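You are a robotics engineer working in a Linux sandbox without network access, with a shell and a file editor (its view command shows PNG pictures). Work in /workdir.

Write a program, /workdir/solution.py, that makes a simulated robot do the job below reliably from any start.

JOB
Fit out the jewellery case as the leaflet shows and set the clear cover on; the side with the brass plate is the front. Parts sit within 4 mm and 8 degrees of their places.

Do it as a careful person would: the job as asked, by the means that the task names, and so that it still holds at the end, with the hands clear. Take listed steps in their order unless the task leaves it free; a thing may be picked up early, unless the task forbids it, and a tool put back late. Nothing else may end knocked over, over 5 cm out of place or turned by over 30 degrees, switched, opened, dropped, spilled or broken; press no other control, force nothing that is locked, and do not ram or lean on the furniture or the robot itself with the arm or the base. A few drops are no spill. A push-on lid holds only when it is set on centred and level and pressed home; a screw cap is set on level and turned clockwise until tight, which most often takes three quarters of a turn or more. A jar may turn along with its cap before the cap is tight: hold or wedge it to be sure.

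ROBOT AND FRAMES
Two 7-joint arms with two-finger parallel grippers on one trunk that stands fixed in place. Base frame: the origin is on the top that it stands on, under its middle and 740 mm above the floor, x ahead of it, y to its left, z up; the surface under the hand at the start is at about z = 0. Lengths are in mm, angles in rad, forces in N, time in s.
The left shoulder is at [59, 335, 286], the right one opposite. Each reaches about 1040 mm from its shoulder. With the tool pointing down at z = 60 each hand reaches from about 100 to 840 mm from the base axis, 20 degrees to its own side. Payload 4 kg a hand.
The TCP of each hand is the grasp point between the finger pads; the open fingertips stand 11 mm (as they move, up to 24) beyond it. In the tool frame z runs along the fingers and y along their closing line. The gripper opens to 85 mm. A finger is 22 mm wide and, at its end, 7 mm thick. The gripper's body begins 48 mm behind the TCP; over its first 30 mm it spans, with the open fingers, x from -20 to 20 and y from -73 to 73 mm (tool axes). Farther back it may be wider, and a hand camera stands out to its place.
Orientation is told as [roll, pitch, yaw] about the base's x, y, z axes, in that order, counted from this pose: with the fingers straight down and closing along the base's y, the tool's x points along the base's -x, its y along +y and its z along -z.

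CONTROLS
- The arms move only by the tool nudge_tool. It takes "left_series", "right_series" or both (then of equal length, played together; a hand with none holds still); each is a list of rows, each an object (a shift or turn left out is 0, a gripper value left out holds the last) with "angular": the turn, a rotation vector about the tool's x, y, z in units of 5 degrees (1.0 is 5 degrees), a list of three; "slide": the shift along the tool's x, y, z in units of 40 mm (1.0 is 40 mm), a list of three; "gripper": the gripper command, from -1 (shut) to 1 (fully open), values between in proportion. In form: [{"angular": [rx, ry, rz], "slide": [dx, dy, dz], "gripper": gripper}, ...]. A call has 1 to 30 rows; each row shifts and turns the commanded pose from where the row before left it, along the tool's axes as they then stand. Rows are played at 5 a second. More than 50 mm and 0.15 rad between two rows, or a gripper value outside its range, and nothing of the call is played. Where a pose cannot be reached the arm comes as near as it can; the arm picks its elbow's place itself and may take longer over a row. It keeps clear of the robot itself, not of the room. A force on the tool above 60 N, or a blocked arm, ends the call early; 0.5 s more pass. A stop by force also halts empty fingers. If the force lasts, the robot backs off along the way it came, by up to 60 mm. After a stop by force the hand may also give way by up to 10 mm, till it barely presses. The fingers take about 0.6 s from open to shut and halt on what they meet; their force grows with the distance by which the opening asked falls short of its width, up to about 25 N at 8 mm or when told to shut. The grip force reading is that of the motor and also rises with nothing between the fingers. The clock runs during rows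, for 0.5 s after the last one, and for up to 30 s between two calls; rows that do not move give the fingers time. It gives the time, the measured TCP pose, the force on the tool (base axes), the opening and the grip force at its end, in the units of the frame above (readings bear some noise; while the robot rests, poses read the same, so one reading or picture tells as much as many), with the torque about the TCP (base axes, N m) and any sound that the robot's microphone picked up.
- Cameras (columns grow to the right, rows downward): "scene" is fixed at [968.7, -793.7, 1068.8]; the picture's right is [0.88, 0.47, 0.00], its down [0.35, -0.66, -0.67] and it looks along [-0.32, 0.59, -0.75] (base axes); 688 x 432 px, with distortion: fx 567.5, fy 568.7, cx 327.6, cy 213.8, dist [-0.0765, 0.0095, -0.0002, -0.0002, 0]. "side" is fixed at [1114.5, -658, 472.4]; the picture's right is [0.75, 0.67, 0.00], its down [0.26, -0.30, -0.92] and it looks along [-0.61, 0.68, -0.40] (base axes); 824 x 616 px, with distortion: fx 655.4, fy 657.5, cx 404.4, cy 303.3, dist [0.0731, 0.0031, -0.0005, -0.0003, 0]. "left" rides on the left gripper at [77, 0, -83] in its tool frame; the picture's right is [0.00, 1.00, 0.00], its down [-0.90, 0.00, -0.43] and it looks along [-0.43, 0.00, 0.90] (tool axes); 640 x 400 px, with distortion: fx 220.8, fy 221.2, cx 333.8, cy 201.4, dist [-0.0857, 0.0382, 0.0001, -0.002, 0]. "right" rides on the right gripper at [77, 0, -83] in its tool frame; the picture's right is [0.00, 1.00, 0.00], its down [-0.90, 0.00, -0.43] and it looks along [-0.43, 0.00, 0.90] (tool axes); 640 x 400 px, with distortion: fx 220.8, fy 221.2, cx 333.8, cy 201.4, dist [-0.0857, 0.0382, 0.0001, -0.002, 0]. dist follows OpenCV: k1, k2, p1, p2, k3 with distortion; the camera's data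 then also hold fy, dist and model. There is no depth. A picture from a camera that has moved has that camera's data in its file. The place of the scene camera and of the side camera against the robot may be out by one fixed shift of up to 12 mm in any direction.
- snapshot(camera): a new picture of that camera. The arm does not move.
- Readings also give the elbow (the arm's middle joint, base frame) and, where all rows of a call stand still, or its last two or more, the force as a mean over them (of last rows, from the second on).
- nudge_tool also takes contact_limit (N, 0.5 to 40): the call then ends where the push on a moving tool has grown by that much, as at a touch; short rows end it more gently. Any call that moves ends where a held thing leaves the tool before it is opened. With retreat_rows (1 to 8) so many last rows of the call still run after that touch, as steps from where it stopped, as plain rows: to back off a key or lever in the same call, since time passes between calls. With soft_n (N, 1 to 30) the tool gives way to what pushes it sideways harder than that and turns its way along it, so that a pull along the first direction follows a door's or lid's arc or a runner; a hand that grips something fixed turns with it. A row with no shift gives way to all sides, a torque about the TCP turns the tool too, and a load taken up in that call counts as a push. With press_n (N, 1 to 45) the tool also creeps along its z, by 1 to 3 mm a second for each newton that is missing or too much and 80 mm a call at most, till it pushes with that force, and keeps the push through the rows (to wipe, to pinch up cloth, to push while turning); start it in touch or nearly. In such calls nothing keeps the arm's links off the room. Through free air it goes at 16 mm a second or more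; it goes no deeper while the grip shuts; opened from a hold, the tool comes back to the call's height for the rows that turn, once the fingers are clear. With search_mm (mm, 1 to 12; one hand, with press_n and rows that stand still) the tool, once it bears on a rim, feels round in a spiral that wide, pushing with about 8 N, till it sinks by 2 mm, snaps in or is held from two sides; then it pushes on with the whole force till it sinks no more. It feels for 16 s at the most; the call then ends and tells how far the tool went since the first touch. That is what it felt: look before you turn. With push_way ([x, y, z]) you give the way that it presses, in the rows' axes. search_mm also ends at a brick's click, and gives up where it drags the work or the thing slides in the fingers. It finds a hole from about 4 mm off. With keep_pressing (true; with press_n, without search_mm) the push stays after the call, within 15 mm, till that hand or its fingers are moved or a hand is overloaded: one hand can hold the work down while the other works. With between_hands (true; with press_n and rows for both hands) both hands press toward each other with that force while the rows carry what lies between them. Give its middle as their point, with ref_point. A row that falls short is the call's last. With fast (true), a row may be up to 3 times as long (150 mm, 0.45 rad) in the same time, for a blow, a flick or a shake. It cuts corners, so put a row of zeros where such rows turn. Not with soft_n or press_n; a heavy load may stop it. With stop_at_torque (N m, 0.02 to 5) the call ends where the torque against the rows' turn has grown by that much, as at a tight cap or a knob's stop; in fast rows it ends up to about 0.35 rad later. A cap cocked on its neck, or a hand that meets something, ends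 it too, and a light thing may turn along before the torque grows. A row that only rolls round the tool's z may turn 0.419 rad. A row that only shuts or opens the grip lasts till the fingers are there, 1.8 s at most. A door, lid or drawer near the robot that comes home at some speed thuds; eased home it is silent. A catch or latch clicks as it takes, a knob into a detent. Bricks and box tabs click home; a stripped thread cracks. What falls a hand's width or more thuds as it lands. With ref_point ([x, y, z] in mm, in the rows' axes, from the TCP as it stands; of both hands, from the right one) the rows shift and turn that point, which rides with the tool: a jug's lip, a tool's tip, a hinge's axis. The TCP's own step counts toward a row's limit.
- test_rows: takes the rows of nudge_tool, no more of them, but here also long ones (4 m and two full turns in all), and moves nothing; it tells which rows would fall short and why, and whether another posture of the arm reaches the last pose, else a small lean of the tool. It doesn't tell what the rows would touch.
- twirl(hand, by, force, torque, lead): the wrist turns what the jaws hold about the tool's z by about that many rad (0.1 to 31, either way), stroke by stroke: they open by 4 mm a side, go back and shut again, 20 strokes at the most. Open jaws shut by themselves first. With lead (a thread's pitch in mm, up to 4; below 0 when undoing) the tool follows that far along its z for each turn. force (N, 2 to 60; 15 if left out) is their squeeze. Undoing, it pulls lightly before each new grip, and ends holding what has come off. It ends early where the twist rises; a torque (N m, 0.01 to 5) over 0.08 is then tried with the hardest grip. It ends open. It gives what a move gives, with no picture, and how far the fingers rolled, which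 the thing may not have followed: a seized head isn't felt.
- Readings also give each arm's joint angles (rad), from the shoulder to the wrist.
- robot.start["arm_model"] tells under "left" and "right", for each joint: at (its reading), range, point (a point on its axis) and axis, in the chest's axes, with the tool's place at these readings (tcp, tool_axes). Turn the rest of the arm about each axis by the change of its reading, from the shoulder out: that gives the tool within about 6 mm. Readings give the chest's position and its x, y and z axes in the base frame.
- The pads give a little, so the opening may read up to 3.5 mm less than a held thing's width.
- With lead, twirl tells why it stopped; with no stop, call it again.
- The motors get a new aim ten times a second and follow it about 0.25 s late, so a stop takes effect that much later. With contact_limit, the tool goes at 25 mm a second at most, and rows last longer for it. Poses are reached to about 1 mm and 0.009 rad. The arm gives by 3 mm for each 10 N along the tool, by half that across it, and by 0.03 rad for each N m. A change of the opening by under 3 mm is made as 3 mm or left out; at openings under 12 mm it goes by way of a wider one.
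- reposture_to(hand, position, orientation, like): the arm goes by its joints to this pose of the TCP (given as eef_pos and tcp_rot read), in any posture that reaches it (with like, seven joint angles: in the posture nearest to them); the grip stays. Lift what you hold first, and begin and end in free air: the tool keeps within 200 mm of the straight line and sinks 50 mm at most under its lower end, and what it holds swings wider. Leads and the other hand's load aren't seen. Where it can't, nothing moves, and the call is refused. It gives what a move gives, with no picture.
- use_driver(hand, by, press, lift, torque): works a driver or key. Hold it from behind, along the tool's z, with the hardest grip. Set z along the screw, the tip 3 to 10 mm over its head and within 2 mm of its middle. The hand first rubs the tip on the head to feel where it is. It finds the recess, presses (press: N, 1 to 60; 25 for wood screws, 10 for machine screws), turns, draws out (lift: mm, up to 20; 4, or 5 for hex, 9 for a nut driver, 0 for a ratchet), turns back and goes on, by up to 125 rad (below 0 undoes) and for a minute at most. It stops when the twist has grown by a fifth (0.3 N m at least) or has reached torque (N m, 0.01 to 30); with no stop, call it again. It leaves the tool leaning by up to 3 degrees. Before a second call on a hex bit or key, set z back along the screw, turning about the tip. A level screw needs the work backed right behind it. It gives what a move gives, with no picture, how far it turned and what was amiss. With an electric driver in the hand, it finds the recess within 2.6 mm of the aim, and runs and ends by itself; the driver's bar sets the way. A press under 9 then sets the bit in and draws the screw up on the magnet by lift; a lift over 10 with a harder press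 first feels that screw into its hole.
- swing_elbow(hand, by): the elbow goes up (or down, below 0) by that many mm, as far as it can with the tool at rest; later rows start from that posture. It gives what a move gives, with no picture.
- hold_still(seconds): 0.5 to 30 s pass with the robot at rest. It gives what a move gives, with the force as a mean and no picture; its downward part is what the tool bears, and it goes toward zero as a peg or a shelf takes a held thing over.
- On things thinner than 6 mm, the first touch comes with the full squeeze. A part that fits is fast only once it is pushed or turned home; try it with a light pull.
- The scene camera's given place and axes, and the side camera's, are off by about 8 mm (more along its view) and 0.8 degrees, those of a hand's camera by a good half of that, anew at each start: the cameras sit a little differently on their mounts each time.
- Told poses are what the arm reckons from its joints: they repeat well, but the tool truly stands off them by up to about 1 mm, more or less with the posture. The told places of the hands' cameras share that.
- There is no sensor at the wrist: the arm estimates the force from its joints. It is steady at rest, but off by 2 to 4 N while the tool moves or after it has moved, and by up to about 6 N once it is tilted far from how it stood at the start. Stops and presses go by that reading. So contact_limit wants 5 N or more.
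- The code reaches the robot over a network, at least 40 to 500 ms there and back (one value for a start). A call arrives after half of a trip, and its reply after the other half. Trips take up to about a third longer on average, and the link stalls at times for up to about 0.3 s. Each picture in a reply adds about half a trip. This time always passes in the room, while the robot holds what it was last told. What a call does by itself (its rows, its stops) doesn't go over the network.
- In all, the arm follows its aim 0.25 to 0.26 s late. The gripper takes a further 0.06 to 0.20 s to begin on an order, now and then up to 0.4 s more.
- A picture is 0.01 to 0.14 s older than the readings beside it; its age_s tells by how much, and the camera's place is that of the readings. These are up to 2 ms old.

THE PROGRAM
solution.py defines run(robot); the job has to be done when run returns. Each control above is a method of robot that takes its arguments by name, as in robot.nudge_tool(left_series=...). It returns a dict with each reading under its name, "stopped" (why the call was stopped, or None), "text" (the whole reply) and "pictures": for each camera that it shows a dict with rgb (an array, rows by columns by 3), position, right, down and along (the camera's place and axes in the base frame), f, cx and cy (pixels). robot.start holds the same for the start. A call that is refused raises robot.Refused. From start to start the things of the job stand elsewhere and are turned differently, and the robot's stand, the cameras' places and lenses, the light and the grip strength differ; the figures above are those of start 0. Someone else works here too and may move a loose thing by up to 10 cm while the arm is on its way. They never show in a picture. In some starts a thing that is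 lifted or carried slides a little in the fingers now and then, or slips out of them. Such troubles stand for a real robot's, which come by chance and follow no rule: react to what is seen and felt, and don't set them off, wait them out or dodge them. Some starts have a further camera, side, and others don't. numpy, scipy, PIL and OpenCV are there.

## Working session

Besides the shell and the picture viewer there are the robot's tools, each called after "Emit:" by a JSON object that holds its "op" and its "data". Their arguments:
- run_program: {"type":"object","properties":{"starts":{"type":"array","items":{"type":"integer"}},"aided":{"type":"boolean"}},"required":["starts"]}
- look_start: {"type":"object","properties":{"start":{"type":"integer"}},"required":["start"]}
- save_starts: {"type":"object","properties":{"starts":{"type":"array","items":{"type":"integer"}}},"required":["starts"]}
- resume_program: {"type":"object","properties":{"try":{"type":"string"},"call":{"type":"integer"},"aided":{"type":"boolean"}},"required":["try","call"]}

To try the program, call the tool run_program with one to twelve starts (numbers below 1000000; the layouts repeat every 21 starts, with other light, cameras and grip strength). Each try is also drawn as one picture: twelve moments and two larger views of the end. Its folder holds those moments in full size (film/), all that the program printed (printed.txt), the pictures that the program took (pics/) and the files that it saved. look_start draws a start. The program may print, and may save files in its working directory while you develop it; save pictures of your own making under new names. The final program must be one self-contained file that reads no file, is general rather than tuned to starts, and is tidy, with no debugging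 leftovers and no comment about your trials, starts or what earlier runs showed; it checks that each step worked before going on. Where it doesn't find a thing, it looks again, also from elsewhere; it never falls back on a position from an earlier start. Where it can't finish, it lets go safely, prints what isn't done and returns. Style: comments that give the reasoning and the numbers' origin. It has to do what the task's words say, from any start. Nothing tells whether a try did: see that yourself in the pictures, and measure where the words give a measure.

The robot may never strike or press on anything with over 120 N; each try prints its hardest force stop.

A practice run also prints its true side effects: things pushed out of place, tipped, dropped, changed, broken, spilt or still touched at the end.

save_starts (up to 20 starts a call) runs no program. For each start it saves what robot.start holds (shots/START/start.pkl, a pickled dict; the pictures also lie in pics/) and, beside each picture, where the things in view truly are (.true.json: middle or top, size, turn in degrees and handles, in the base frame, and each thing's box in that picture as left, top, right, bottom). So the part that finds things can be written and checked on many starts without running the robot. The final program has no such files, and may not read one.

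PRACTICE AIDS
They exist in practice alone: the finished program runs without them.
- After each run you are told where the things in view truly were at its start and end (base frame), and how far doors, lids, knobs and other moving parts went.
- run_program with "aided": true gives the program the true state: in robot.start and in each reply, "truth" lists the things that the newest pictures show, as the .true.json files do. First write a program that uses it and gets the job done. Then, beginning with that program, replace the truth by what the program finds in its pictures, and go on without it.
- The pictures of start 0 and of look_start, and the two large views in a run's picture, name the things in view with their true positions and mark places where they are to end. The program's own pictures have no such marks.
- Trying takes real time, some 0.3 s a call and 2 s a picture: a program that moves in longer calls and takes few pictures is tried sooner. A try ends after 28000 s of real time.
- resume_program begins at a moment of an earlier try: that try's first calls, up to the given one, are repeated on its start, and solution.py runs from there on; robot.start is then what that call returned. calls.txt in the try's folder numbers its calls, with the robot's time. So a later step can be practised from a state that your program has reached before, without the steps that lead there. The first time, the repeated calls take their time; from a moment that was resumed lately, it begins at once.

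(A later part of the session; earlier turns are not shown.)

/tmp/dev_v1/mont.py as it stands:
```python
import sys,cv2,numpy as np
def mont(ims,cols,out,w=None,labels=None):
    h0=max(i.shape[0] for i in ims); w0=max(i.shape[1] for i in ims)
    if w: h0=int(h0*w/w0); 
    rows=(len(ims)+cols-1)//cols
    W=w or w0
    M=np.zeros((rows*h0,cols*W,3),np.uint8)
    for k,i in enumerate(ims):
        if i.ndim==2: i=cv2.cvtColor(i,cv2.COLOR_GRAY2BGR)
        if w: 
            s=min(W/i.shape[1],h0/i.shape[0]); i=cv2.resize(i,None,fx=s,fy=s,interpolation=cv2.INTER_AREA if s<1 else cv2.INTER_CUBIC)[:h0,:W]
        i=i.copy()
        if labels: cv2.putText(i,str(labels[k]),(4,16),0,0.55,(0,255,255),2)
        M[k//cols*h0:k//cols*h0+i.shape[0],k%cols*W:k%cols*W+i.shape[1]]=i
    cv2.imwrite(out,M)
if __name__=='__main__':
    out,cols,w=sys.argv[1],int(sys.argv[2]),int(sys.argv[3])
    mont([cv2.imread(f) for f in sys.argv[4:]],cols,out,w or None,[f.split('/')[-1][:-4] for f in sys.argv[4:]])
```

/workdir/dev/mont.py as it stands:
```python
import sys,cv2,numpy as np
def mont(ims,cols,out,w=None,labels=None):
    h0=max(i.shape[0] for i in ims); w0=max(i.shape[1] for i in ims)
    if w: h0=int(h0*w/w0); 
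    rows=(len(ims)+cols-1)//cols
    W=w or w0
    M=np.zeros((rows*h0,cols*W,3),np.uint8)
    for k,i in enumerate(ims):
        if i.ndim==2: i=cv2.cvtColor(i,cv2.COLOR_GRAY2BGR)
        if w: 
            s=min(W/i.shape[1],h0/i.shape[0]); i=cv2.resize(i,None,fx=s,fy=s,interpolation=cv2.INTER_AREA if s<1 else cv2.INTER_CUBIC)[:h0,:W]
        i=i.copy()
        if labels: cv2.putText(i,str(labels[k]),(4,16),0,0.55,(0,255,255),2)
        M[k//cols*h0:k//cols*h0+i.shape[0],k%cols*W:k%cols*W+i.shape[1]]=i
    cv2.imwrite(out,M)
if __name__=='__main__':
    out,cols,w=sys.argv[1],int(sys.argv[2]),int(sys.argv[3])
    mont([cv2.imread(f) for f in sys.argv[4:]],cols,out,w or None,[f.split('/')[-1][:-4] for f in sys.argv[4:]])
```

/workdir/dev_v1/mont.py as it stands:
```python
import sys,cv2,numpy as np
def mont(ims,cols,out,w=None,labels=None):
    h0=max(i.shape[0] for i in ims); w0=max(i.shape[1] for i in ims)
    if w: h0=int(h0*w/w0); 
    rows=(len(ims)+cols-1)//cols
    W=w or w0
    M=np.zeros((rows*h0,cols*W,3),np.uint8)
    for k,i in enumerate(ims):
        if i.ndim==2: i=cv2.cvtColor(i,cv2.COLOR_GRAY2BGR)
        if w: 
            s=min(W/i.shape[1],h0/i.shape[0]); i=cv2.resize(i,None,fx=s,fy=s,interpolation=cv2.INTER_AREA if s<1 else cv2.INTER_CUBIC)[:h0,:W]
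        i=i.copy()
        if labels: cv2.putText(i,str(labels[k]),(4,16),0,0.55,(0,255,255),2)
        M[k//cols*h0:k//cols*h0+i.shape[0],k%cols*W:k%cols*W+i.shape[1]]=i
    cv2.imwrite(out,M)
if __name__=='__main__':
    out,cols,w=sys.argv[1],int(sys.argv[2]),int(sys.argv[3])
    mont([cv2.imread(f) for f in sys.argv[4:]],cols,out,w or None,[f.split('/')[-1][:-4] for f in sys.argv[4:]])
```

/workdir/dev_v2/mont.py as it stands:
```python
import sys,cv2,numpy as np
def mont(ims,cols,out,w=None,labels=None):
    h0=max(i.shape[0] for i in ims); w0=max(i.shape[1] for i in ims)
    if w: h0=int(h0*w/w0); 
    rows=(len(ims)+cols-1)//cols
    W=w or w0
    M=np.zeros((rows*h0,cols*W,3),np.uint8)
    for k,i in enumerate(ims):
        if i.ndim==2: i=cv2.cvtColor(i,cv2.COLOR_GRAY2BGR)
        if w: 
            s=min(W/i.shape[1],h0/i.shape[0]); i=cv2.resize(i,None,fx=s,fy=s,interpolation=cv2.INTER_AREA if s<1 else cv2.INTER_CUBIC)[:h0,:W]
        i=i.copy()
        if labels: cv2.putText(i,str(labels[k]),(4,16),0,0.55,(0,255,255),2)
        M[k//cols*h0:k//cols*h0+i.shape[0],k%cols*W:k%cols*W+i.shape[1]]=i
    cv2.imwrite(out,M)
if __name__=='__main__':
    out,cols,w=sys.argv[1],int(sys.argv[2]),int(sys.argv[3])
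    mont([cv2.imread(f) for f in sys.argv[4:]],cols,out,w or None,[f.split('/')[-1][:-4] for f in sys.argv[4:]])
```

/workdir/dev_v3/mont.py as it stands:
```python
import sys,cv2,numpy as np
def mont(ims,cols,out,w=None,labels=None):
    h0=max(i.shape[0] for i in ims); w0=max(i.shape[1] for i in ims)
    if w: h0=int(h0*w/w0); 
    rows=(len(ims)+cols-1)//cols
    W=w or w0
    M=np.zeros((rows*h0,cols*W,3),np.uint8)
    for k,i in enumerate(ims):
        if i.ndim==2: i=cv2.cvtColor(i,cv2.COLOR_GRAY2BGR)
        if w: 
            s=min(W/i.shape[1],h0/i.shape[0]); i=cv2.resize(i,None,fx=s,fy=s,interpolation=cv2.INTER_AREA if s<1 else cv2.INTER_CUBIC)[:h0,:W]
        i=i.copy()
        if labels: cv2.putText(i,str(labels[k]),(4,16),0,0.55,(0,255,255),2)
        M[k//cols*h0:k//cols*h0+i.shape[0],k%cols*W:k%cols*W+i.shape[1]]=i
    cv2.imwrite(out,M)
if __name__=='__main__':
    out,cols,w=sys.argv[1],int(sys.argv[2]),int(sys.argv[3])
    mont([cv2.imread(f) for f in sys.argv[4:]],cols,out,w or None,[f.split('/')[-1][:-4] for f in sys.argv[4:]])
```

Emit:
{"op": "run_program", "data": {"starts": [22,33,44,53,59,26,28,3], "aided": true}}

```text
start 22: the program ran to its end; ended at 1017 s after 749 calls; force stops 0; side effects: none; picture: runs/019_start22/film.png
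truly, at the start (base frame, mm): jewellery case middle [593.0, 181.0, 19.0], turned -14.0 degrees; long divider middle [445.0, 465.0, 18.0], turned 90.0 degrees; short divider middle [595.0, 380.0, 18.0], turned 180.0 degrees; short divider middle [595.0, 430.0, 18.0], turned 180.0 degrees; short divider middle [595.0, 480.0, 18.0], turned 180.0 degrees; ring roll middle [660.0, -178.0, 25.0], turned 90.0 degrees; ring roll middle [660.0, -116.0, 25.0], turned 180.0 degrees; ring roll middle [660.0, -54.0, 25.0], turned 90.0 degrees; ring roll middle [660.0, 8.0, 25.0], turned 180.0 degrees; watch pillow middle [711.0, 578.0, 23.0], turned -20.0 degrees; watch pillow middle [639.0, 535.0, 25.0], turned 2.0 degrees; ring cone middle [595.0, -85.0, 30.0], turned 180.0 degrees; case cover middle [482.0, -85.0, 47.0], turned 90.0 degrees; cover board middle [550.0, -85.0, 3.0], turned 90.0 degrees; divider rack middle [550.0, 465.0, 8.0], turned 90.0 degrees; case leaflet middle [275.0, 225.0, 133.0], turned 92.0 degrees
truly, at the end (base frame, mm): jewellery case middle [589.0, 180.0, 19.0], turned -13.0 degrees; long divider middle [589.0, 180.0, 24.0], turned -14.0 degrees; short divider middle [638.0, 168.0, 24.0], turned 77.0 degrees; short divider middle [588.0, 180.0, 24.0], turned 77.0 degrees; short divider middle [539.0, 192.0, 24.0], turned 77.0 degrees; ring roll middle [553.0, 138.0, 31.0], turned 167.0 degrees; ring roll middle [559.0, 169.0, 31.0], turned 168.0 degrees; ring roll middle [659.0, 144.0, 31.0], turned -13.0 degrees; ring roll middle [651.0, 114.0, 31.0], turned 167.0 degrees; watch pillow middle [523.0, 231.0, 31.0], turned -13.0 degrees; watch pillow middle [623.0, 208.0, 31.0], turned 167.0 degrees; ring cone middle [508.0, 166.0, 36.0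], turned 167.0 degrees; case cover middle [587.0, 180.0, 53.0], turned 167.0 degrees; blue jeans middle [369.0, 714.0, 40.0], its own corners (two of the hem, then the upper outer ends) [[500.0, 738.0, 45.0], [394.0, 814.0, 29.0], [290.0, 814.0, 6.0], [343.0, 716.0, 10.0]], the middle of its top edge [285.0, 729.0, 5.0], 22% lying open; purple t-shirt middle [375.0, -344.0, 40.0], its own corners (two of the hem, then the upper outer ends) [[379.0, -264.0, 6.0], [398.0, -339.0, 5.0], [277.0, -360.0, 5.0], [448.0, -284.0, 7.0]], the middle of its top edge [323.0, -434.0, 5.0], 17% lying open; orders basket middle [365.0, 715.0, 43.0], turned 180.0 degrees
the ring roll is not where it was
the left arm was stopped in row 8 (left hand): the held thing left the tool
the left arm was stopped in row 2 (left hand): the held thing left the tool
The case is fitted out and covered.

start 33: the program ran to its end; ended at 866 s after 631 calls; force stops 0; side effects: none; picture: runs/019_start33/film.png
truly, at the start (base frame, mm): jewellery case middle [533.0, 205.0, 19.0], turned 13.0 degrees; long divider middle [443.0, 456.0, 18.0], turned 90.0 degrees; short divider middle [593.0, 371.0, 18.0], turned 180.0 degrees; short divider middle [593.0, 421.0, 18.0], turned 180.0 degrees; short divider middle [593.0, 471.0, 18.0], turned 180.0 degrees; ring roll middle [660.0, -178.0, 25.0], turned 90.0 degrees; ring roll middle [660.0, -116.0, 25.0], turned 180.0 degrees; ring roll middle [599.0, 15.0, 25.0], turned 132.0 degrees; ring roll middle [742.0, 13.0, 15.0], turned -90.0 degrees; watch pillow middle [693.0, 548.0, 25.0], turned -156.0 degrees; watch pillow middle [561.0, 553.0, 25.0], turned -124.0 degrees; ring cone middle [595.0, -85.0, 30.0], turned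 180.0 degrees; case cover middle [482.0, -85.0, 47.0], turned 90.0 degrees; cover board middle [550.0, -85.0, 3.0], turned 90.0 degrees; case leaflet middle [272.0, 217.0, 133.0], turned 91.0 degrees; purple t-shirt middle [375.0, -344.0, 40.0], its own corners (two of the hem, then the upper outer ends) [[379.0, -264.0, 6.0], [398.0, -339.0, 5.0], [277.0, -360.0, 5.0], [448.0, -284.0, 7.0]], the middle of its top edge [323.0, -434.0, 5.0], 17% lying open
truly, at the end (base frame, mm): jewellery case middle [532.0, 216.0, 19.0], turned 15.0 degrees; long divider middle [532.0, 216.0, 24.0], turned 15.0 degrees; short divider middle [582.0, 229.0, 24.0], turned 105.0 degrees; short divider middle [532.0, 216.0, 24.0], turned 105.0 degrees; short divider middle [483.0, 204.0, 24.0], turned 105.0 degrees; ring roll middle [513.0, 192.0, 31.0], turned -165.0 degrees; ring roll middle [619.0, 187.0, 31.0], turned -165.0 degrees; ring roll middle [521.0, 162.0, 31.0], turned 15.0 degrees; ring roll middle [611.0, 218.0, 31.0], turned 15.0 degrees; watch pillow middle [550.0, 255.0, 31.0], turned -165.0 degrees; watch pillow middle [451.0, 230.0, 31.0], turned -165.0 degrees; ring cone middle [467.0, 165.0, 36.0], turned -164.0 degrees; case cover middle [532.0, 216.0, 53.0], turned -165.0 degrees; blue jeans middle [369.0, 714.0, 40.0], its own corners (two of the hem, then the upper outer ends) [[500.0, 738.0, 45.0], [394.0, 814.0, 29.0], [290.0, 814.0, 6.0], [343.0, 716.0, 10.0]], the middle of its top edge [285.0, 729.0, 5.0], 22% lying open; purple t-shirt middle [375.0, -344.0, 40.0], its own corners (two of the hem, then the upper outer ends) [[379.0, -264.0, 6.0], [398.0, -339.0, 5.0], [277.0, -360.0, 5.0], [448.0, -284.0, 7.0]], the middle of its top edge [323.0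, -434.0, 5.0], 17% lying open; orders basket middle [365.0, 715.0, 43.0], turned 180.0 degrees
the ring roll does not sit in its place
The case is fitted out and covered.

start 44: the program ran to its end; ended at 1368 s after 817 calls; force stops 0; side effects: none; picture: runs/019_start44/film.png
truly, at the start (base frame, mm): jewellery case middle [530.0, 8.0, 19.0], turned -179.0 degrees; long divider middle [344.0, 251.0, 18.0], turned 89.0 degrees; short divider middle [492.0, 163.0, 18.0], turned 179.0 degrees; short divider middle [493.0, 213.0, 18.0], turned 179.0 degrees; short divider middle [494.0, 263.0, 18.0], turned 179.0 degrees; ring roll middle [515.0, -391.0, 25.0], turned -163.0 degrees; ring roll middle [607.0, -348.0, 23.0], turned -160.0 degrees; ring roll middle [560.0, -254.0, 25.0], turned 90.0 degrees; ring roll middle [541.0, -170.0, 25.0], turned -119.0 degrees; watch pillow middle [533.0, 319.0, 25.0], turned 38.0 degrees; watch pillow middle [451.0, 334.0, 25.0], turned 89.0 degrees; ring cone middle [495.0, -285.0, 30.0], turned 180.0 degrees; case cover middle [382.0, -285.0, 47.0], turned 90.0 degrees; divider rack middle [449.0, 249.0, 8.0], turned 89.0 degrees; cover board middle [450.0, -285.0, 3.0], turned 90.0 degrees; case leaflet middle [177.0, 18.0, 133.0], turned 92.0 degrees
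truly, at the end (base frame, mm): jewellery case middle [527.0, -10.0, 19.0], turned -179.0 degrees; long divider middle [527.0, -10.0, 24.0], turned 1.0 degrees; short divider middle [476.0, -11.0, 24.0], turned 91.0 degrees; short divider middle [578.0, -9.0, 24.0], turned 91.0 degrees; short divider middle [527.0, -10.0, 24.0], turned 91.0 degrees; ring roll middle [450.0, 37.0, 31.0], turned 1.0 degrees; ring roll middle [450.0, 6.0, 31.0], turned 1.0 degrees; ring roll middle [551.0, 39.0, 31.0], turned -179.0 degrees; ring roll middle [553.0, 8.0, 31.0], turned 1.0 degrees; watch pillow middle [604.0, -41.0, 31.0], turned 1.0 degrees; watch pillow middle [501.0, -44.0, 31.0], turned 1.0 degrees; ring cone middle [602.0, 24.0, 36.0], turned -179.0 degrees; case cover middle [528.0, -11.0, 53.0], turned -179.0 degrees; purple t-shirt middle [275.0, -544.0, 40.0], its own corners (two of the hem, then the upper outer ends) [[279.0, -464.0, 6.0], [298.0, -539.0, 5.0], [177.0, -560.0, 5.0], [348.0, -483.0, 7.0]], the middle of its top edge [223.0, -634.0, 5.0], 17% lying open; blue jeans middle [269.0, 515.0, 40.0], its own corners (two of the hem, then the upper outer ends) [[400.0, 538.0, 45.0], [294.0, 614.0, 29.0], [190.0, 614.0, 6.0], [243.0, 516.0, 10.0]], the middle of its top edge [185.0, 529.0, 5.0], 22% lying open; returns basket middle [265.0, -535.0, 43.0], turned 180.0 degrees
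the watch pillow does not sit in its place
there was no room to grip the watch pillow
there was no room to grip the watch pillow
nudge_tool was refused: row 1 steps farther than a row can; nothing moved
The case is fitted out and covered.

start 53: the program ran to its end; ended at 1489 s after 928 calls; force stops 0; side effects: none; picture: runs/019_start53/film.png
truly, at the start (base frame, mm): jewellery case middle [525.0, -9.0, 19.0], turned 90.0 degrees; long divider middle [345.0, 265.0, 18.0], turned 90.0 degrees; short divider middle [495.0, 180.0, 18.0], turned 180.0 degrees; short divider middle [495.0, 230.0, 18.0], turned 180.0 degrees; short divider middle [495.0, 280.0, 18.0], turned 180.0 degrees; ring roll middle [603.0, -420.0, 21.0], turned 93.0 degrees; ring roll middle [533.0, -367.0, 25.0], turned 44.0 degrees; ring roll middle [568.0, -243.0, 25.0], turned 91.0 degrees; ring roll middle [511.0, -182.0, 25.0], turned -30.0 degrees; watch pillow middle [510.0, 356.0, 25.0], turned -24.0 degrees; watch pillow middle [404.0, 341.0, 25.0], turned -76.0 degrees; ring cone middle [503.0, -274.0, 30.0], turned -179.0 degrees; case cover middle [390.0, -276.0, 47.0], turned 91.0 degrees; divider rack middle [450.0, 265.0, 8.0], turned 90.0 degrees; cover board middle [458.0, -275.0, 3.0], turned 91.0 degrees; case leaflet middle [168.0, -12.0, 133.0], turned 93.0 degrees
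truly, at the end (base frame, mm): jewellery case middle [519.0, -10.0, 19.0], turned 89.0 degrees; long divider middle [519.0, -10.0, 24.0], turned 89.0 degrees; short divider middle [519.0, 41.0, 24.0], turned 179.0 degrees; short divider middle [518.0, -61.0, 24.0], turned 179.0 degrees; short divider middle [519.0, -10.0, 24.0], turned 180.0 degrees; ring roll middle [536.0, -34.0, 31.0], turned 90.0 degrees; ring roll middle [538.0, 67.0, 31.0], turned 89.0 degrees; ring roll middle [569.0, -36.0, 31.0], turned 90.0 degrees; ring roll middle [569.0, 66.0, 31.0], turned -91.0 degrees; watch pillow middle [510.0, 356.0, 25.0], turned -24.0 degrees; watch pillow middle [403.0, 341.0, 25.0], turned -76.0 degrees; ring cone middle [524.0, -199.0, 30.0], turned -130.0 degrees; case cover middle [390.0, -276.0, 47.0], turned 91.0 degrees; purple t-shirt middle [275.0, -544.0, 40.0], its own corners (two of the hem, then the upper outer ends) [[279.0, -464.0, 6.0], [298.0, -539.0, 5.0], [177.0, -560.0, 5.0], [348.0, -484.0, 7.0]], the middle of its top edge [223.0, -634.0, 5.0], 17% lying open; blue jeans middle [269.0, 514.0, 40.0], its own corners (two of the hem, then the upper outer ends) [[400.0, 538.0, 45.0], [294.0, 614.0, 29.0], [190.0, 614.0, 6.0], [243.0, 516.0, 10.0]], the middle of its top edge [185.0, 529.0, 5.0], 22% lying open; orders basket middle [265.0, 515.0, 43.0], turned 180.0 degrees
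the right arm was stopped in row 8 (right hand): the force on the tool changed by as much as was asked
the right arm was stopped in row 7 (right hand): the held thing left the tool
the ring cone could not be brought over its place
the ring cone could not be brought over its place
the ring cone could not be brought over its place
the ring cone could not be brought over its place
the ring cone could not be brought over its place
the ring cone could not be brought over its place
the ring cone could not be brought over its place
Not in place: ring cone, watch pillow, watch pillow, cover.

start 59: the program ran to its end; ended at 1185 s after 851 calls; force stops 0; side effects: none; picture: runs/019_start59/film.png
truly, at the start (base frame, mm): jewellery case middle [549.0, 205.0, 19.0], turned 92.0 degrees; long divider middle [445.0, 465.0, 18.0], turned 90.0 degrees; short divider middle [595.0, 380.0, 18.0], turned 180.0 degrees; short divider middle [595.0, 430.0, 18.0], turned 180.0 degrees; short divider middle [595.0, 480.0, 18.0], turned 180.0 degrees; ring roll middle [705.0, -176.0, 24.0], turned 38.0 degrees; ring roll middle [600.0, -175.0, 25.0], turned 32.0 degrees; ring roll middle [660.0, -54.0, 25.0], turned 90.0 degrees; ring roll middle [650.0, 53.0, 22.0], turned -160.0 degrees; watch pillow middle [677.0, 562.0, 25.0], turned 28.0 degrees; watch pillow middle [504.0, 559.0, 25.0], turned 74.0 degrees; ring cone middle [595.0, -85.0, 30.0], turned 180.0 degrees; case cover middle [482.0, -85.0, 47.0], turned 90.0 degrees; cover board middle [550.0, -85.0, 3.0], turned 90.0 degrees; divider rack middle [550.0, 465.0, 8.0], turned 90.0 degrees; case leaflet middle [279.0, 213.0, 133.0], turned 89.0 degrees
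truly, at the end (base frame, mm): jewellery case middle [553.0, 205.0, 19.0], turned 92.0 degrees; long divider middle [553.0, 205.0, 24.0], turned -88.0 degrees; short divider middle [553.0, 204.0, 24.0], turned -178.0 degrees; short divider middle [551.0, 255.0, 24.0], turned -178.0 degrees; short divider middle [555.0, 153.0, 24.0], turned -178.0 degrees; ring roll middle [569.0, 282.0, 31.0], turned 92.0 degrees; ring roll middle [600.0, 284.0, 31.0], turned 92.0 degrees; ring roll middle [573.0, 180.0, 31.0], turned 92.0 degrees; ring roll middle [604.0, 181.0, 31.0], turned -88.0 degrees; watch pillow middle [678.0, 562.0, 25.0], turned 28.0 degrees; watch pillow middle [505.0, 559.0, 25.0], turned 74.0 degrees; ring cone middle [590.0, 129.0, 36.0], turned -87.0 degrees; case cover middle [482.0, -85.0, 47.0], turned 90.0 degrees; blue jeans middle [369.0, 713.0, 40.0], its own corners (two of the hem, then the upper outer ends) [[500.0, 734.0, 41.0], [396.0, 813.0, 30.0], [289.0, 813.0, 6.0], [343.0, 716.0, 10.0]], the middle of its top edge [286.0, 729.0, 5.0], 23% lying open; purple t-shirt middle [375.0, -344.0, 40.0], its own corners (two of the hem, then the upper outer ends) [[379.0, -264.0, 6.0], [398.0, -339.0, 5.0], [277.0, -360.0, 5.0], [448.0, -284.0, 7.0]], the middle of its top edge [323.0, -434.0, 5.0], 17% lying open; orders basket middle [365.0, 715.0, 43.0], turned 180.0 degrees
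the left arm was stopped in row 2 (left hand): the held thing left the tool
the short divider did not go in
the left arm fell short of its goal
the left arm fell short of its goal
the left arm fell short of its goal
the left arm fell short of its goal
the left arm fell short of its goal
the left arm fell short of its goal
the left arm fell short of its goal
the left arm fell short of its goal
Not in place: watch pillow, watch pillow, cover.

start 26: the program ran to its end; ended at 1197 s after 824 calls; force stops 0; side effects: none; picture: runs/019_start26/film.png
truly, at the start (base frame, mm): jewellery case middle [556.0, 192.0, 19.0], turned 96.0 degrees; long divider middle [445.0, 465.0, 18.0], turned 90.0 degrees; short divider middle [595.0, 380.0, 18.0], turned 180.0 degrees; short divider middle [595.0, 430.0, 18.0], turned 180.0 degrees; short divider middle [595.0, 480.0, 18.0], turned 180.0 degrees; ring roll middle [634.0, -195.0, 25.0], turned 126.0 degrees; ring roll middle [708.0, -200.0, 23.0], turned 37.0 degrees; ring roll middle [668.0, -31.0, 25.0], turned -175.0 degrees; ring roll middle [596.0, -22.0, 25.0], turned 4.0 degrees; watch pillow middle [677.0, 553.0, 25.0], turned -46.0 degrees; watch pillow middle [529.0, 554.0, 25.0], turned -43.0 degrees; ring cone middle [595.0, -85.0, 30.0], turned 180.0 degrees; case cover middle [482.0, -85.0, 47.0], turned 90.0 degrees; case leaflet middle [280.0, 228.0, 133.0], turned 91.0 degrees; divider rack middle [550.0, 465.0, 8.0], turned 90.0 degrees; cover board middle [550.0, -85.0, 3.0], turned 90.0 degrees
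truly, at the end (base frame, mm): jewellery case middle [558.0, 205.0, 19.0], turned 96.0 degrees; long divider middle [558.0, 205.0, 24.0], turned -84.0 degrees; short divider middle [553.0, 256.0, 24.0], turned -174.0 degrees; short divider middle [558.0, 205.0, 24.0], turned -174.0 degrees; short divider middle [563.0, 155.0, 24.0], turned -174.0 degrees; ring roll middle [578.0, 182.0, 31.0], turned 96.0 degrees; ring roll middle [568.0, 283.0, 31.0], turned 96.0 degrees; ring roll middle [610.0, 185.0, 31.0], turned -84.0 degrees; ring roll middle [600.0, 287.0, 31.0], turned 96.0 degrees; watch pillow middle [523.0, 227.0, 31.0], turned -86.0 degrees; watch pillow middle [534.0, 127.0, 31.0], turned -84.0 degrees; ring cone middle [600.0, 133.0, 36.0], turned -85.0 degrees; case cover middle [559.0, 206.0, 53.0], turned 96.0 degrees; blue jeans middle [369.0, 715.0, 40.0], its own corners (two of the hem, then the upper outer ends) [[500.0, 739.0, 45.0], [394.0, 815.0, 29.0], [290.0, 814.0, 6.0], [343.0, 717.0, 10.0]], the middle of its top edge [285.0, 729.0, 5.0], 23% lying open; purple t-shirt middle [375.0, -344.0, 40.0], its own corners (two of the hem, then the upper outer ends) [[379.0, -264.0, 6.0], [398.0, -339.0, 5.0], [277.0, -360.0, 5.0], [448.0, -284.0, 7.0]], the middle of its top edge [323.0, -434.0, 5.0], 17% lying open; orders basket middle [365.0, 716.0, 43.0], turned -180.0 degrees
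the ring roll does not sit in its place
the ring roll did not go in
the left arm was stopped in row 9 (left hand): the force on the tool changed by as much as was asked
the left arm was stopped in row 8 (left hand): the force on the tool changed by as much as was asked
The case is fitted out and covered.

start 28: the program ran to its end; ended at 1663 s after 1093 calls; force stops 0; side effects: none; picture: runs/019_start28/film.png
truly, at the start (base frame, mm): jewellery case middle [583.0, 185.0, 19.0], turned -89.0 degrees; long divider middle [445.0, 465.0, 18.0], turned 90.0 degrees; short divider middle [595.0, 380.0, 18.0], turned 180.0 degrees; short divider middle [595.0, 430.0, 18.0], turned 180.0 degrees; short divider middle [595.0, 480.0, 18.0], turned 180.0 degrees; ring roll middle [606.0, -180.0, 25.0], turned 6.0 degrees; ring roll middle [743.0, -189.0, 15.0], turned -99.0 degrees; ring roll middle [593.0, 8.0, 25.0], turned 87.0 degrees; ring roll middle [675.0, -35.0, 25.0], turned 106.0 degrees; watch pillow middle [683.0, 562.0, 25.0], turned 100.0 degrees; watch pillow middle [550.0, 550.0, 25.0], turned 90.0 degrees; ring cone middle [595.0, -85.0, 30.0], turned 180.0 degrees; case cover middle [482.0, -85.0, 47.0], turned 90.0 degrees; divider rack middle [550.0, 465.0, 8.0], turned 90.0 degrees; purple t-shirt middle [375.0, -344.0, 40.0], its own corners (two of the hem, then the upper outer ends) [[379.0, -264.0, 6.0], [398.0, -339.0, 5.0], [277.0, -360.0, 5.0], [448.0, -284.0, 7.0]], the middle of its top edge [323.0, -434.0, 5.0], 17% lying open; returns basket middle [365.0, -335.0, 43.0], turned 180.0 degrees
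truly, at the end (base frame, mm): jewellery case middle [584.0, 183.0, 19.0], turned -89.0 degrees; long divider middle [584.0, 183.0, 24.0], turned -89.0 degrees; short divider middle [583.0, 182.0, 24.0], turned -179.0 degrees; short divider middle [582.0, 233.0, 24.0], turned -179.0 degrees; short divider middle [584.0, 131.0, 24.0], turned -179.0 degrees; ring roll middle [606.0, -180.0, 25.0], turned 6.0 degrees; ring roll middle [743.0, -189.0, 15.0], turned -99.0 degrees; ring roll middle [598.0, -24.0, 25.0], turned 86.0 degrees; ring roll middle [675.0, -35.0, 25.0], turned 106.0 degrees; watch pillow middle [686.0, 561.0, 25.0], turned 99.0 degrees; watch pillow middle [554.0, 549.0, 25.0], turned 90.0 degrees; ring cone middle [595.0, -85.0, 30.0], turned 180.0 degrees; case cover middle [482.0, -85.0, 47.0], turned 90.0 degrees; blue jeans middle [369.0, 714.0, 40.0], its own corners (two of the hem, then the upper outer ends) [[500.0, 738.0, 45.0], [394.0, 814.0, 29.0], [290.0, 814.0, 6.0], [343.0, 716.0, 10.0]], the middle of its top edge [285.0, 729.0, 5.0], 22% lying open; orders basket middle [365.0, 715.0, 43.0], turned 180.0 degrees; purple t-shirt middle [375.0, -344.0, 40.0], its own corners (two of the hem, then the upper outer ends) [[379.0, -264.0, 6.0], [398.0, -339.0, 5.0], [277.0, -360.0, 5.0], [448.0, -284.0, 7.0]], the middle of its top edge [323.0, -434.0, 5.0], 17% lying open
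the long divider did not go in
the long divider did not go in
the long divider did not go in
the long divider did not go in
the long divider did not go in
the ring roll could not be brought over its place
the ring roll could not be brought over its place
the ring roll could not be brought over its place
the ring roll could not be brought over its place
the ring roll could not be brought over its place
the ring roll could not be brought over its place
the ring roll could not be brought over its place
the ring roll could not be brought over its place
Not in place: ring roll, ring roll, ring roll, ring roll, ring cone, watch pillow, watch pillow, cover.

start 3: the program ran to its end; ended at 1155 s after 709 calls; force stops 0; side effects: none; picture: runs/019_start3/film.png
truly, at the start (base frame, mm): jewellery case middle [544.0, 178.0, 19.0], turned -84.0 degrees; long divider middle [445.0, 465.0, 18.0], turned 90.0 degrees; short divider middle [595.0, 380.0, 18.0], turned 180.0 degrees; short divider middle [595.0, 430.0, 18.0], turned 180.0 degrees; short divider middle [595.0, 480.0, 18.0], turned 180.0 degrees; ring roll middle [605.0, -183.0, 25.0], turned -82.0 degrees; ring roll middle [734.0, -128.0, 15.0], turned 72.0 degrees; ring roll middle [681.0, -48.0, 25.0], turned -97.0 degrees; ring roll middle [678.0, 24.0, 25.0], turned -75.0 degrees; watch pillow middle [630.0, 533.0, 25.0], turned -56.0 degrees; watch pillow middle [550.0, 550.0, 25.0], turned 90.0 degrees; ring cone middle [595.0, -85.0, 30.0], turned 180.0 degrees; case cover middle [482.0, -85.0, 47.0], turned 90.0 degrees; cover board middle [550.0, -85.0, 3.0], turned 90.0 degrees; divider rack middle [550.0, 465.0, 8.0], turned 90.0 degrees; case leaflet middle [284.0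, 238.0, 133.0], turned 91.0 degrees
truly, at the end (base frame, mm): jewellery case middle [545.0, 183.0, 19.0], turned -83.0 degrees; long divider middle [545.0, 183.0, 24.0], turned -83.0 degrees; short divider middle [545.0, 183.0, 24.0], turned -173.0 degrees; short divider middle [539.0, 233.0, 24.0], turned -173.0 degrees; short divider middle [551.0, 132.0, 24.0], turned -173.0 degrees; ring roll middle [493.0, 202.0, 31.0], turned -83.0 degrees; ring roll middle [536.0, 104.0, 31.0], turned -83.0 degrees; ring roll middle [506.0, 102.0, 31.0], turned -83.0 degrees; ring roll middle [524.0, 206.0, 31.0], turned -83.0 degrees; watch pillow middle [569.0, 262.0, 31.0], turned -83.0 degrees; watch pillow middle [580.0, 161.0, 31.0], turned 97.0 degrees; ring cone middle [504.0, 255.0, 36.0], turned -84.0 degrees; case cover middle [546.0, 182.0, 53.0], turned 97.0 degrees; blue jeans middle [369.0, 714.0, 40.0], its own corners (two of the hem, then the upper outer ends) [[500.0, 738.0, 45.0], [394.0, 814.0, 29.0], [290.0, 814.0, 6.0], [343.0, 716.0, 10.0]], the middle of its top edge [285.0, 729.0, 5.0], 22% lying open; orders basket middle [365.0, 715.0, 43.0], turned 180.0 degrees; purple t-shirt middle [375.0, -344.0, 40.0], its own corners (two of the hem, then the upper outer ends) [[379.0, -264.0, 6.0], [398.0, -339.0, 5.0], [277.0, -360.0, 5.0], [448.0, -284.0, 7.0]], the middle of its top edge [323.0, -434.0, 5.0], 17% lying open
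truly, parts that move: pink card box right back ear turns from 90 (shut) to 0 (open) degrees: 0 at the start, 0 to 0 on the way, 0 at the end; pink card box right side turns from 90 (shut) to 0 (open) degrees: 0 at the start, 0 to 0 on the way, 0 at the end; pink card box right front ear turns from 90 (shut) to 0 (open) degrees: -0 at the start, -0 to -0 on the way, -0 at the end
the left arm was stopped in row 2 (left hand): the held thing left the tool
the ring roll does not sit in its place
The case is fitted out and covered.
```

```bash
cd /workdir; cat > dev/ctx.sh <<'E'
#!/bin/bash
# ctx.sh run pattern nbefore [nth]
grep -v -E "    try|found |  plan " /workdir/runs/$1/log.txt | awk -v pat="$2" -v n=$3 -v k=${4:-1} '{L[NR]=$0} $0~pat{c++; if(c==k){for(i=NR-n;i<=NR;i++)print L[i]; exit}}' | sed -E 's/stopped in row/row/; s/the force on the tool changed by as much as was asked/TOUCH/; s/ +/ /g' | cut -c1-${5:-190}
E
chmod +x dev/ctx.sh; echo 28; dev/ctx.sh 019_start28 "TROUBLE" 14 1; dev/ctx.sh 019_start28 "TROUBLE" 22 6; echo 53; dev/ctx.sh 019_start53 "TROUBLE" 16 3; echo 59;  dev/ctx.sh 019_start59 "TROUBLE" 8 3
```

```text
28
80 181s pic s002 view 17
80 181s pic s003 view 18
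84 188s gripped long divider 4.00 36.0 <446.1 490.4 34.1|179.8 0.2 89.9> [-0.8 0.1 0.7]
85 189s in hand 0.85 moved <0.3 -0.6 0.0|0.0 -0.0 0.2> ERR(1 -0 -0|0 tilt 0/0)
85 189s pic s004 view 19
92 205s case 0.91 <0.2 -0.0 0.2|-0.0 0.1 -0.0> ERR(1 -1 0|-0 tilt 0/0)
92 205s pic s005 view 20
92 205s miss <0.3 0.6 12.8|0.1 0.0 -0.4> ERR(-0 -1 0|0 tilt 0/0)
94 207s case 0.91 <0.1 -0.0 0.3|-0.0 -0.0 0.0> ERR(1 -1 0|-0 tilt 0/0)
94 207s pic s006 view 21
94 207s miss <-0.8 -0.0 -0.8|0.0 0.2 0.1> ERR(-1 -1 -0|1 tilt 0/0)
95 212s STOP row 18 (left hand): TOUCH <584.7 158.0 58.9|179.7 0.8 -89.6> 4.00 [ 1.4 0.7 -0.2] [371. 273.2 563.9]
95 212s inserted, short by 18.01 0.00 [ 1.4 0.7 -0.2] 4.00
96 213s pic s007 view 22
97 215s TROUBLE the long divider did not go in
561 1302s pic s073 view 128
561 1302s pic s074 view 129
566 1314s gripped ring roll 44.80 39.3 <595.7 -22.3 44.1|179.8 -1.7 -1.6> [ 0.5 -1. -0.5]
567 1315s in hand 0.91 moved <-0.4 0.2 -0.0|0.0 0.0 -0.1> ERR(1 -1 0|-0 tilt 2/0)
567 1315s pic s075 view 130
571 1324s case 0.85 <-0.1 0.0 -0.1|0.0 0.1 -0.0> ERR(1 -1 -0|-0 tilt 0/0)
571 1324s pic s076 view 131
571 1324s miss <-0.8 0.3 12.6|-0.1 0.1 0.2> ERR(1 -1 1|0 tilt 0/2)
573 1327s case 0.45 <0.8 0.6 1.8|0.0 -0.1 0.1> ERR(1 -2 2|-0 tilt 0/0)
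573 1327s case 0.46 <0.8 0.6 1.8|0.0 -0.2 0.0> ERR(1 -2 2|-0 tilt 0/0)
573 1327s pic s077 view 132
575 1335s find case [0.79 0.79 0.11 0.22 0.17] <-0.2 -0.3 0.1|0.1 0.0 -0.0> ERR(0 -1 0|-0 tilt 0/0)
577 1343s case 0.86 <0.4 0.7 0.2|-0.1 -0.0 0.0> ERR(1 -1 0|-0 tilt 0/0)
577 1343s pic s078 view 134
577 1343s miss <0.3 0.3 11.6|0.1 0.2 0.2> ERR(1 -1 0|0 tilt 0/2)
579 1345s case 0.45 <0.9 0.6 2.2|0.0 -0.2 -0.0> ERR(2 -2 2|-0 tilt 0/0)
579 1346s case 0.45 <1.0 1.0 2.3|0.1 -0.1 -0.2> ERR(2 -2 3|-0 tilt 0/0)
579 1346s pic s079 view 135
581 1354s find case [0.84 0.84 0.12 0.21 0.07] <-0.2 -0.6 -0.2|0.1 0.0 -0.1> ERR(0 -1 0|-0 tilt 0/0)
583 1362s case 0.88 <0.1 0.1 0.0|-0.1 -0.0 0.0> ERR(0 -1 0|-0 tilt 0/0)
583 1362s pic s080 view 137
583 1362s miss <0.4 0.2 11.1|-0.2 -0.0 -0.3> ERR(1 -1 1|-0 tilt 0/2)
584 1363s TROUBLE the ring roll could not be brought over its place
53
476 1182s find case [0.83 0.34 0.21 0.11 0.05] <0.6 -0.4 -0.3|-0.0 -0.0 0.0> ERR(0 1 -0|0 tilt 0/0)
478 1193s case 0.29 <6.5 0.1 0.2|0.0 -0.0 0.1> ERR(0 7 -0|1 tilt 0/0)
478 1193s case 0.30 <6.4 0.1 0.2|0.0 -0.0 0.1> ERR(0 7 -0|1 tilt 0/0)
478 1193s pic s085 view 117
480 1202s find case [0.85 0.35 0.22 0.13 0.04] <-0.4 0.2 0.1|-0.0 0.0 -0.0> ERR(-0 0 -0|0 tilt 0/0)
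482 1212s case 0.71 <-0.1 0.1 0.5|0.1 -0.1 -0.0> ERR(-0 0 0|0 tilt 0/0)
482 1212s pic s086 view 119
482 1212s miss <-0.3 -0.4 10.7|-0.3 0.2 0.1> ERR(-1 -1 1|1 tilt 0/1)
484 1216s case 0.39 <3.7 0.1 -0.0|-0.0 0.1 0.1> ERR(-0 4 0|1 tilt 0/0)
484 1216s case 0.40 <3.7 0.1 -0.0|-0.0 0.1 0.1> ERR(-0 4 0|1 tilt 0/0)
484 1216s pic s087 view 120
486 1225s find case [0.85 0.35 0.13 0.12 0.12] <0.3 -0.2 -0.1|-0.0 0.1 -0.0> ERR(0 1 0|0 tilt 0/0)
488 1236s case 0.25 <6.3 0.1 -0.0|0.0 0.0 0.1> ERR(-0 7 0|1 tilt 0/0)
488 1236s case 0.25 <6.4 0.2 -0.0|0.0 0.0 0.1> ERR(-0 7 0|1 tilt 0/0)
488 1236s pic s088 view 122
490 1244s find case [0.85 0.36 0.21 0.11 0.02] <-0.2 0.1 -0.3|-0.0 -0.0 0.1> ERR(-0 1 -0|0 tilt 0/0)
491 1252s TROUBLE the ring cone could not be brought over its place
59
539 1158s ==== 9 watch pillow
548 1175s inspect watch pillow <504.8 559.1 24.4|0.0 0.0 74.4> 0.85 was <504.1 559.2 24.4|0.0 -0.0 74.6> ERR(-0 0 -1|0 tilt 0/0)
548 1175s pic s097 view 130
548 1175s pic s098 view 131
548 1175s pic s099 view 132
549 1177s not there <-0.2 -4.9 -9.5|1.5 0.3 -0.3> <505.9 563.9 92.4|-178.5 -0.3 -15.4> [-0.5 0.7 -0. 1.6 0. 0.8 0.7] [0.90 0.80 -0.72]
550 1178s not there <-0.2 -5.0 -9.1|1.8 0.0 -0.4> <506.0 564.0 92.0|-178.2 0.0 -15.3> [-0.5 0.7 -0. 1.6 0. 0.8 0.7] [0.90 0.80 -0.71]
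551 1180s not there <-0.2 -4.7 -9.2|1.6 0.2 -0.3> <505.9 563.7 92.1|-178.4 -0.2 -15.4> [-0.5 0.7 -0. 1.6 0. 0.8 0.7] [0.90 0.80 -0.72]
551 1180s TROUBLE the left arm fell short of its goal
```

```bash
cd /workdir; python3 dev/mont.py v/a.png 2 950 runs/019_start28/s007.jpg runs/019_start28/s077.jpg runs/019_start53/s085.jpg runs/019_start53/s087.jpg; grep -E "inserted" runs/019_start28/log.txt | cut -c1-100; grep "not there" runs/019_start59/log.txt | cut -c1-200 | head -12
```

```text
95 212s   inserted, short by 18.01 0.00 [ 1.4  0.7 -0.2] 4.00
162 398s   inserted, short by 18.07 0.00 [0.7 1.4 1.1] 4.00
230 597s   inserted, short by 25.63 0.00 [0.8 1.1 0.5] 4.00
298 778s   inserted, short by 24.80 0.00 [0.9 0.1 2.1] 4.00
365 914s   inserted, short by 24.16 0.00 [1.2 0.6 0.3] 4.00
433 1067s   inserted, short by -0.88 0.00 [ 1.2 -0.2  1.4] 4.00
468 1122s   inserted, short by -0.82 0.00 [1.  0.6 1.5] 4.00
502 1194s   inserted, short by -0.49 0.00 [ 1.2 -0.2  1.9] 4.00
536 1262s   inserted, short by -0.93 0.00 [ 0.9 -0.1  2.6] 4.00
549 1177s not there <-0.2 -4.9 -9.5|1.5 0.3 -0.3> <505.9 563.9 92.4|-178.5 -0.3 -15.4> [-0.5  0.7 -0.   1.6  0.   0.8  0.7] [0.90 0.80 -0.72]
550 1178s not there <-0.2 -5.0 -9.1|1.8 0.0 -0.4> <506.0 564.0 92.0|-178.2 0.0 -15.3> [-0.5  0.7 -0.   1.6  0.   0.8  0.7] [0.90 0.80 -0.71]
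551 1180s not there <-0.2 -4.7 -9.2|1.6 0.2 -0.3> <505.9 563.7 92.1|-178.4 -0.2 -15.4> [-0.5  0.7 -0.   1.6  0.   0.8  0.7] [0.90 0.80 -0.72]
552 1193s not there <2.1 -2.7 27.9|-4.5 -0.3 1.0> <508.9 566.5 292.2|177.1 0.1 -16.4> [-0.5  0.5 -0.1  1.2 -0.   1.4  0.8] [1.06 1.44 -0.79]
592 1291s not there <0.4 -5.2 -9.7|1.4 0.5 -0.4> <506.8 564.1 92.6|-178.6 -0.5 -15.4> [-0.6  0.7 -0.2  1.6  0.2  0.8  0.6] [0.90 0.80 -0.73]
593 1292s not there <0.2 -4.7 -9.4|1.7 0.1 -0.2> <506.5 563.6 92.3|-178.3 -0.1 -15.6> [-0.6  0.7 -0.2  1.6  0.2  0.8  0.6] [0.90 0.80 -0.72]
594 1294s not there <0.4 -4.8 -9.4|1.6 0.1 -0.4> <506.7 563.7 92.3|-178.4 -0.1 -15.4> [-0.6  0.7 -0.2  1.6  0.2  0.8  0.6] [0.90 0.81 -0.71]
595 1306s not there <0.7 -2.4 28.8|-4.8 -0.3 1.0> <508.3 566.6 291.3|176.8 0.2 -16.4> [-0.6  0.5 -0.2  1.2  0.1  1.5  0.7] [1.06 1.44 -0.79]
635 1400s not there <-0.8 -6.4 -9.3|1.5 0.0 -0.5> <506.0 565.6 92.2|-178.5 0.0 -15.2> [-0.8  0.7 -0.5  1.6  0.4  0.9  0.4] [0.90 0.81 -0.72]
636 1401s not there <-0.9 -4.9 -9.4|1.7 -0.4 -0.5> <505.5 564.2 92.3|-178.3 0.4 -15.3> [-0.7  0.7 -0.5  1.6  0.4  0.9  0.4] [0.90 0.81 -0.70]
637 1403s not there <-0.6 -3.7 -9.1|1.9 0.3 -0.2> <505.5 562.9 92.0|-178.1 -0.3 -15.5> [-0.8  0.7 -0.5  1.6  0.4  0.9  0.4] [0.90 0.79 -0.71]
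638 1417s not there <1.9 -3.3 29.1|-5.1 0.2 1.4> <508.6 566.5 291.0|176.8 -0.4 -16.9> [-0.8  0.6 -0.6  1.2  0.3  1.5  0.6] [1.07 1.43 -0.81]
```

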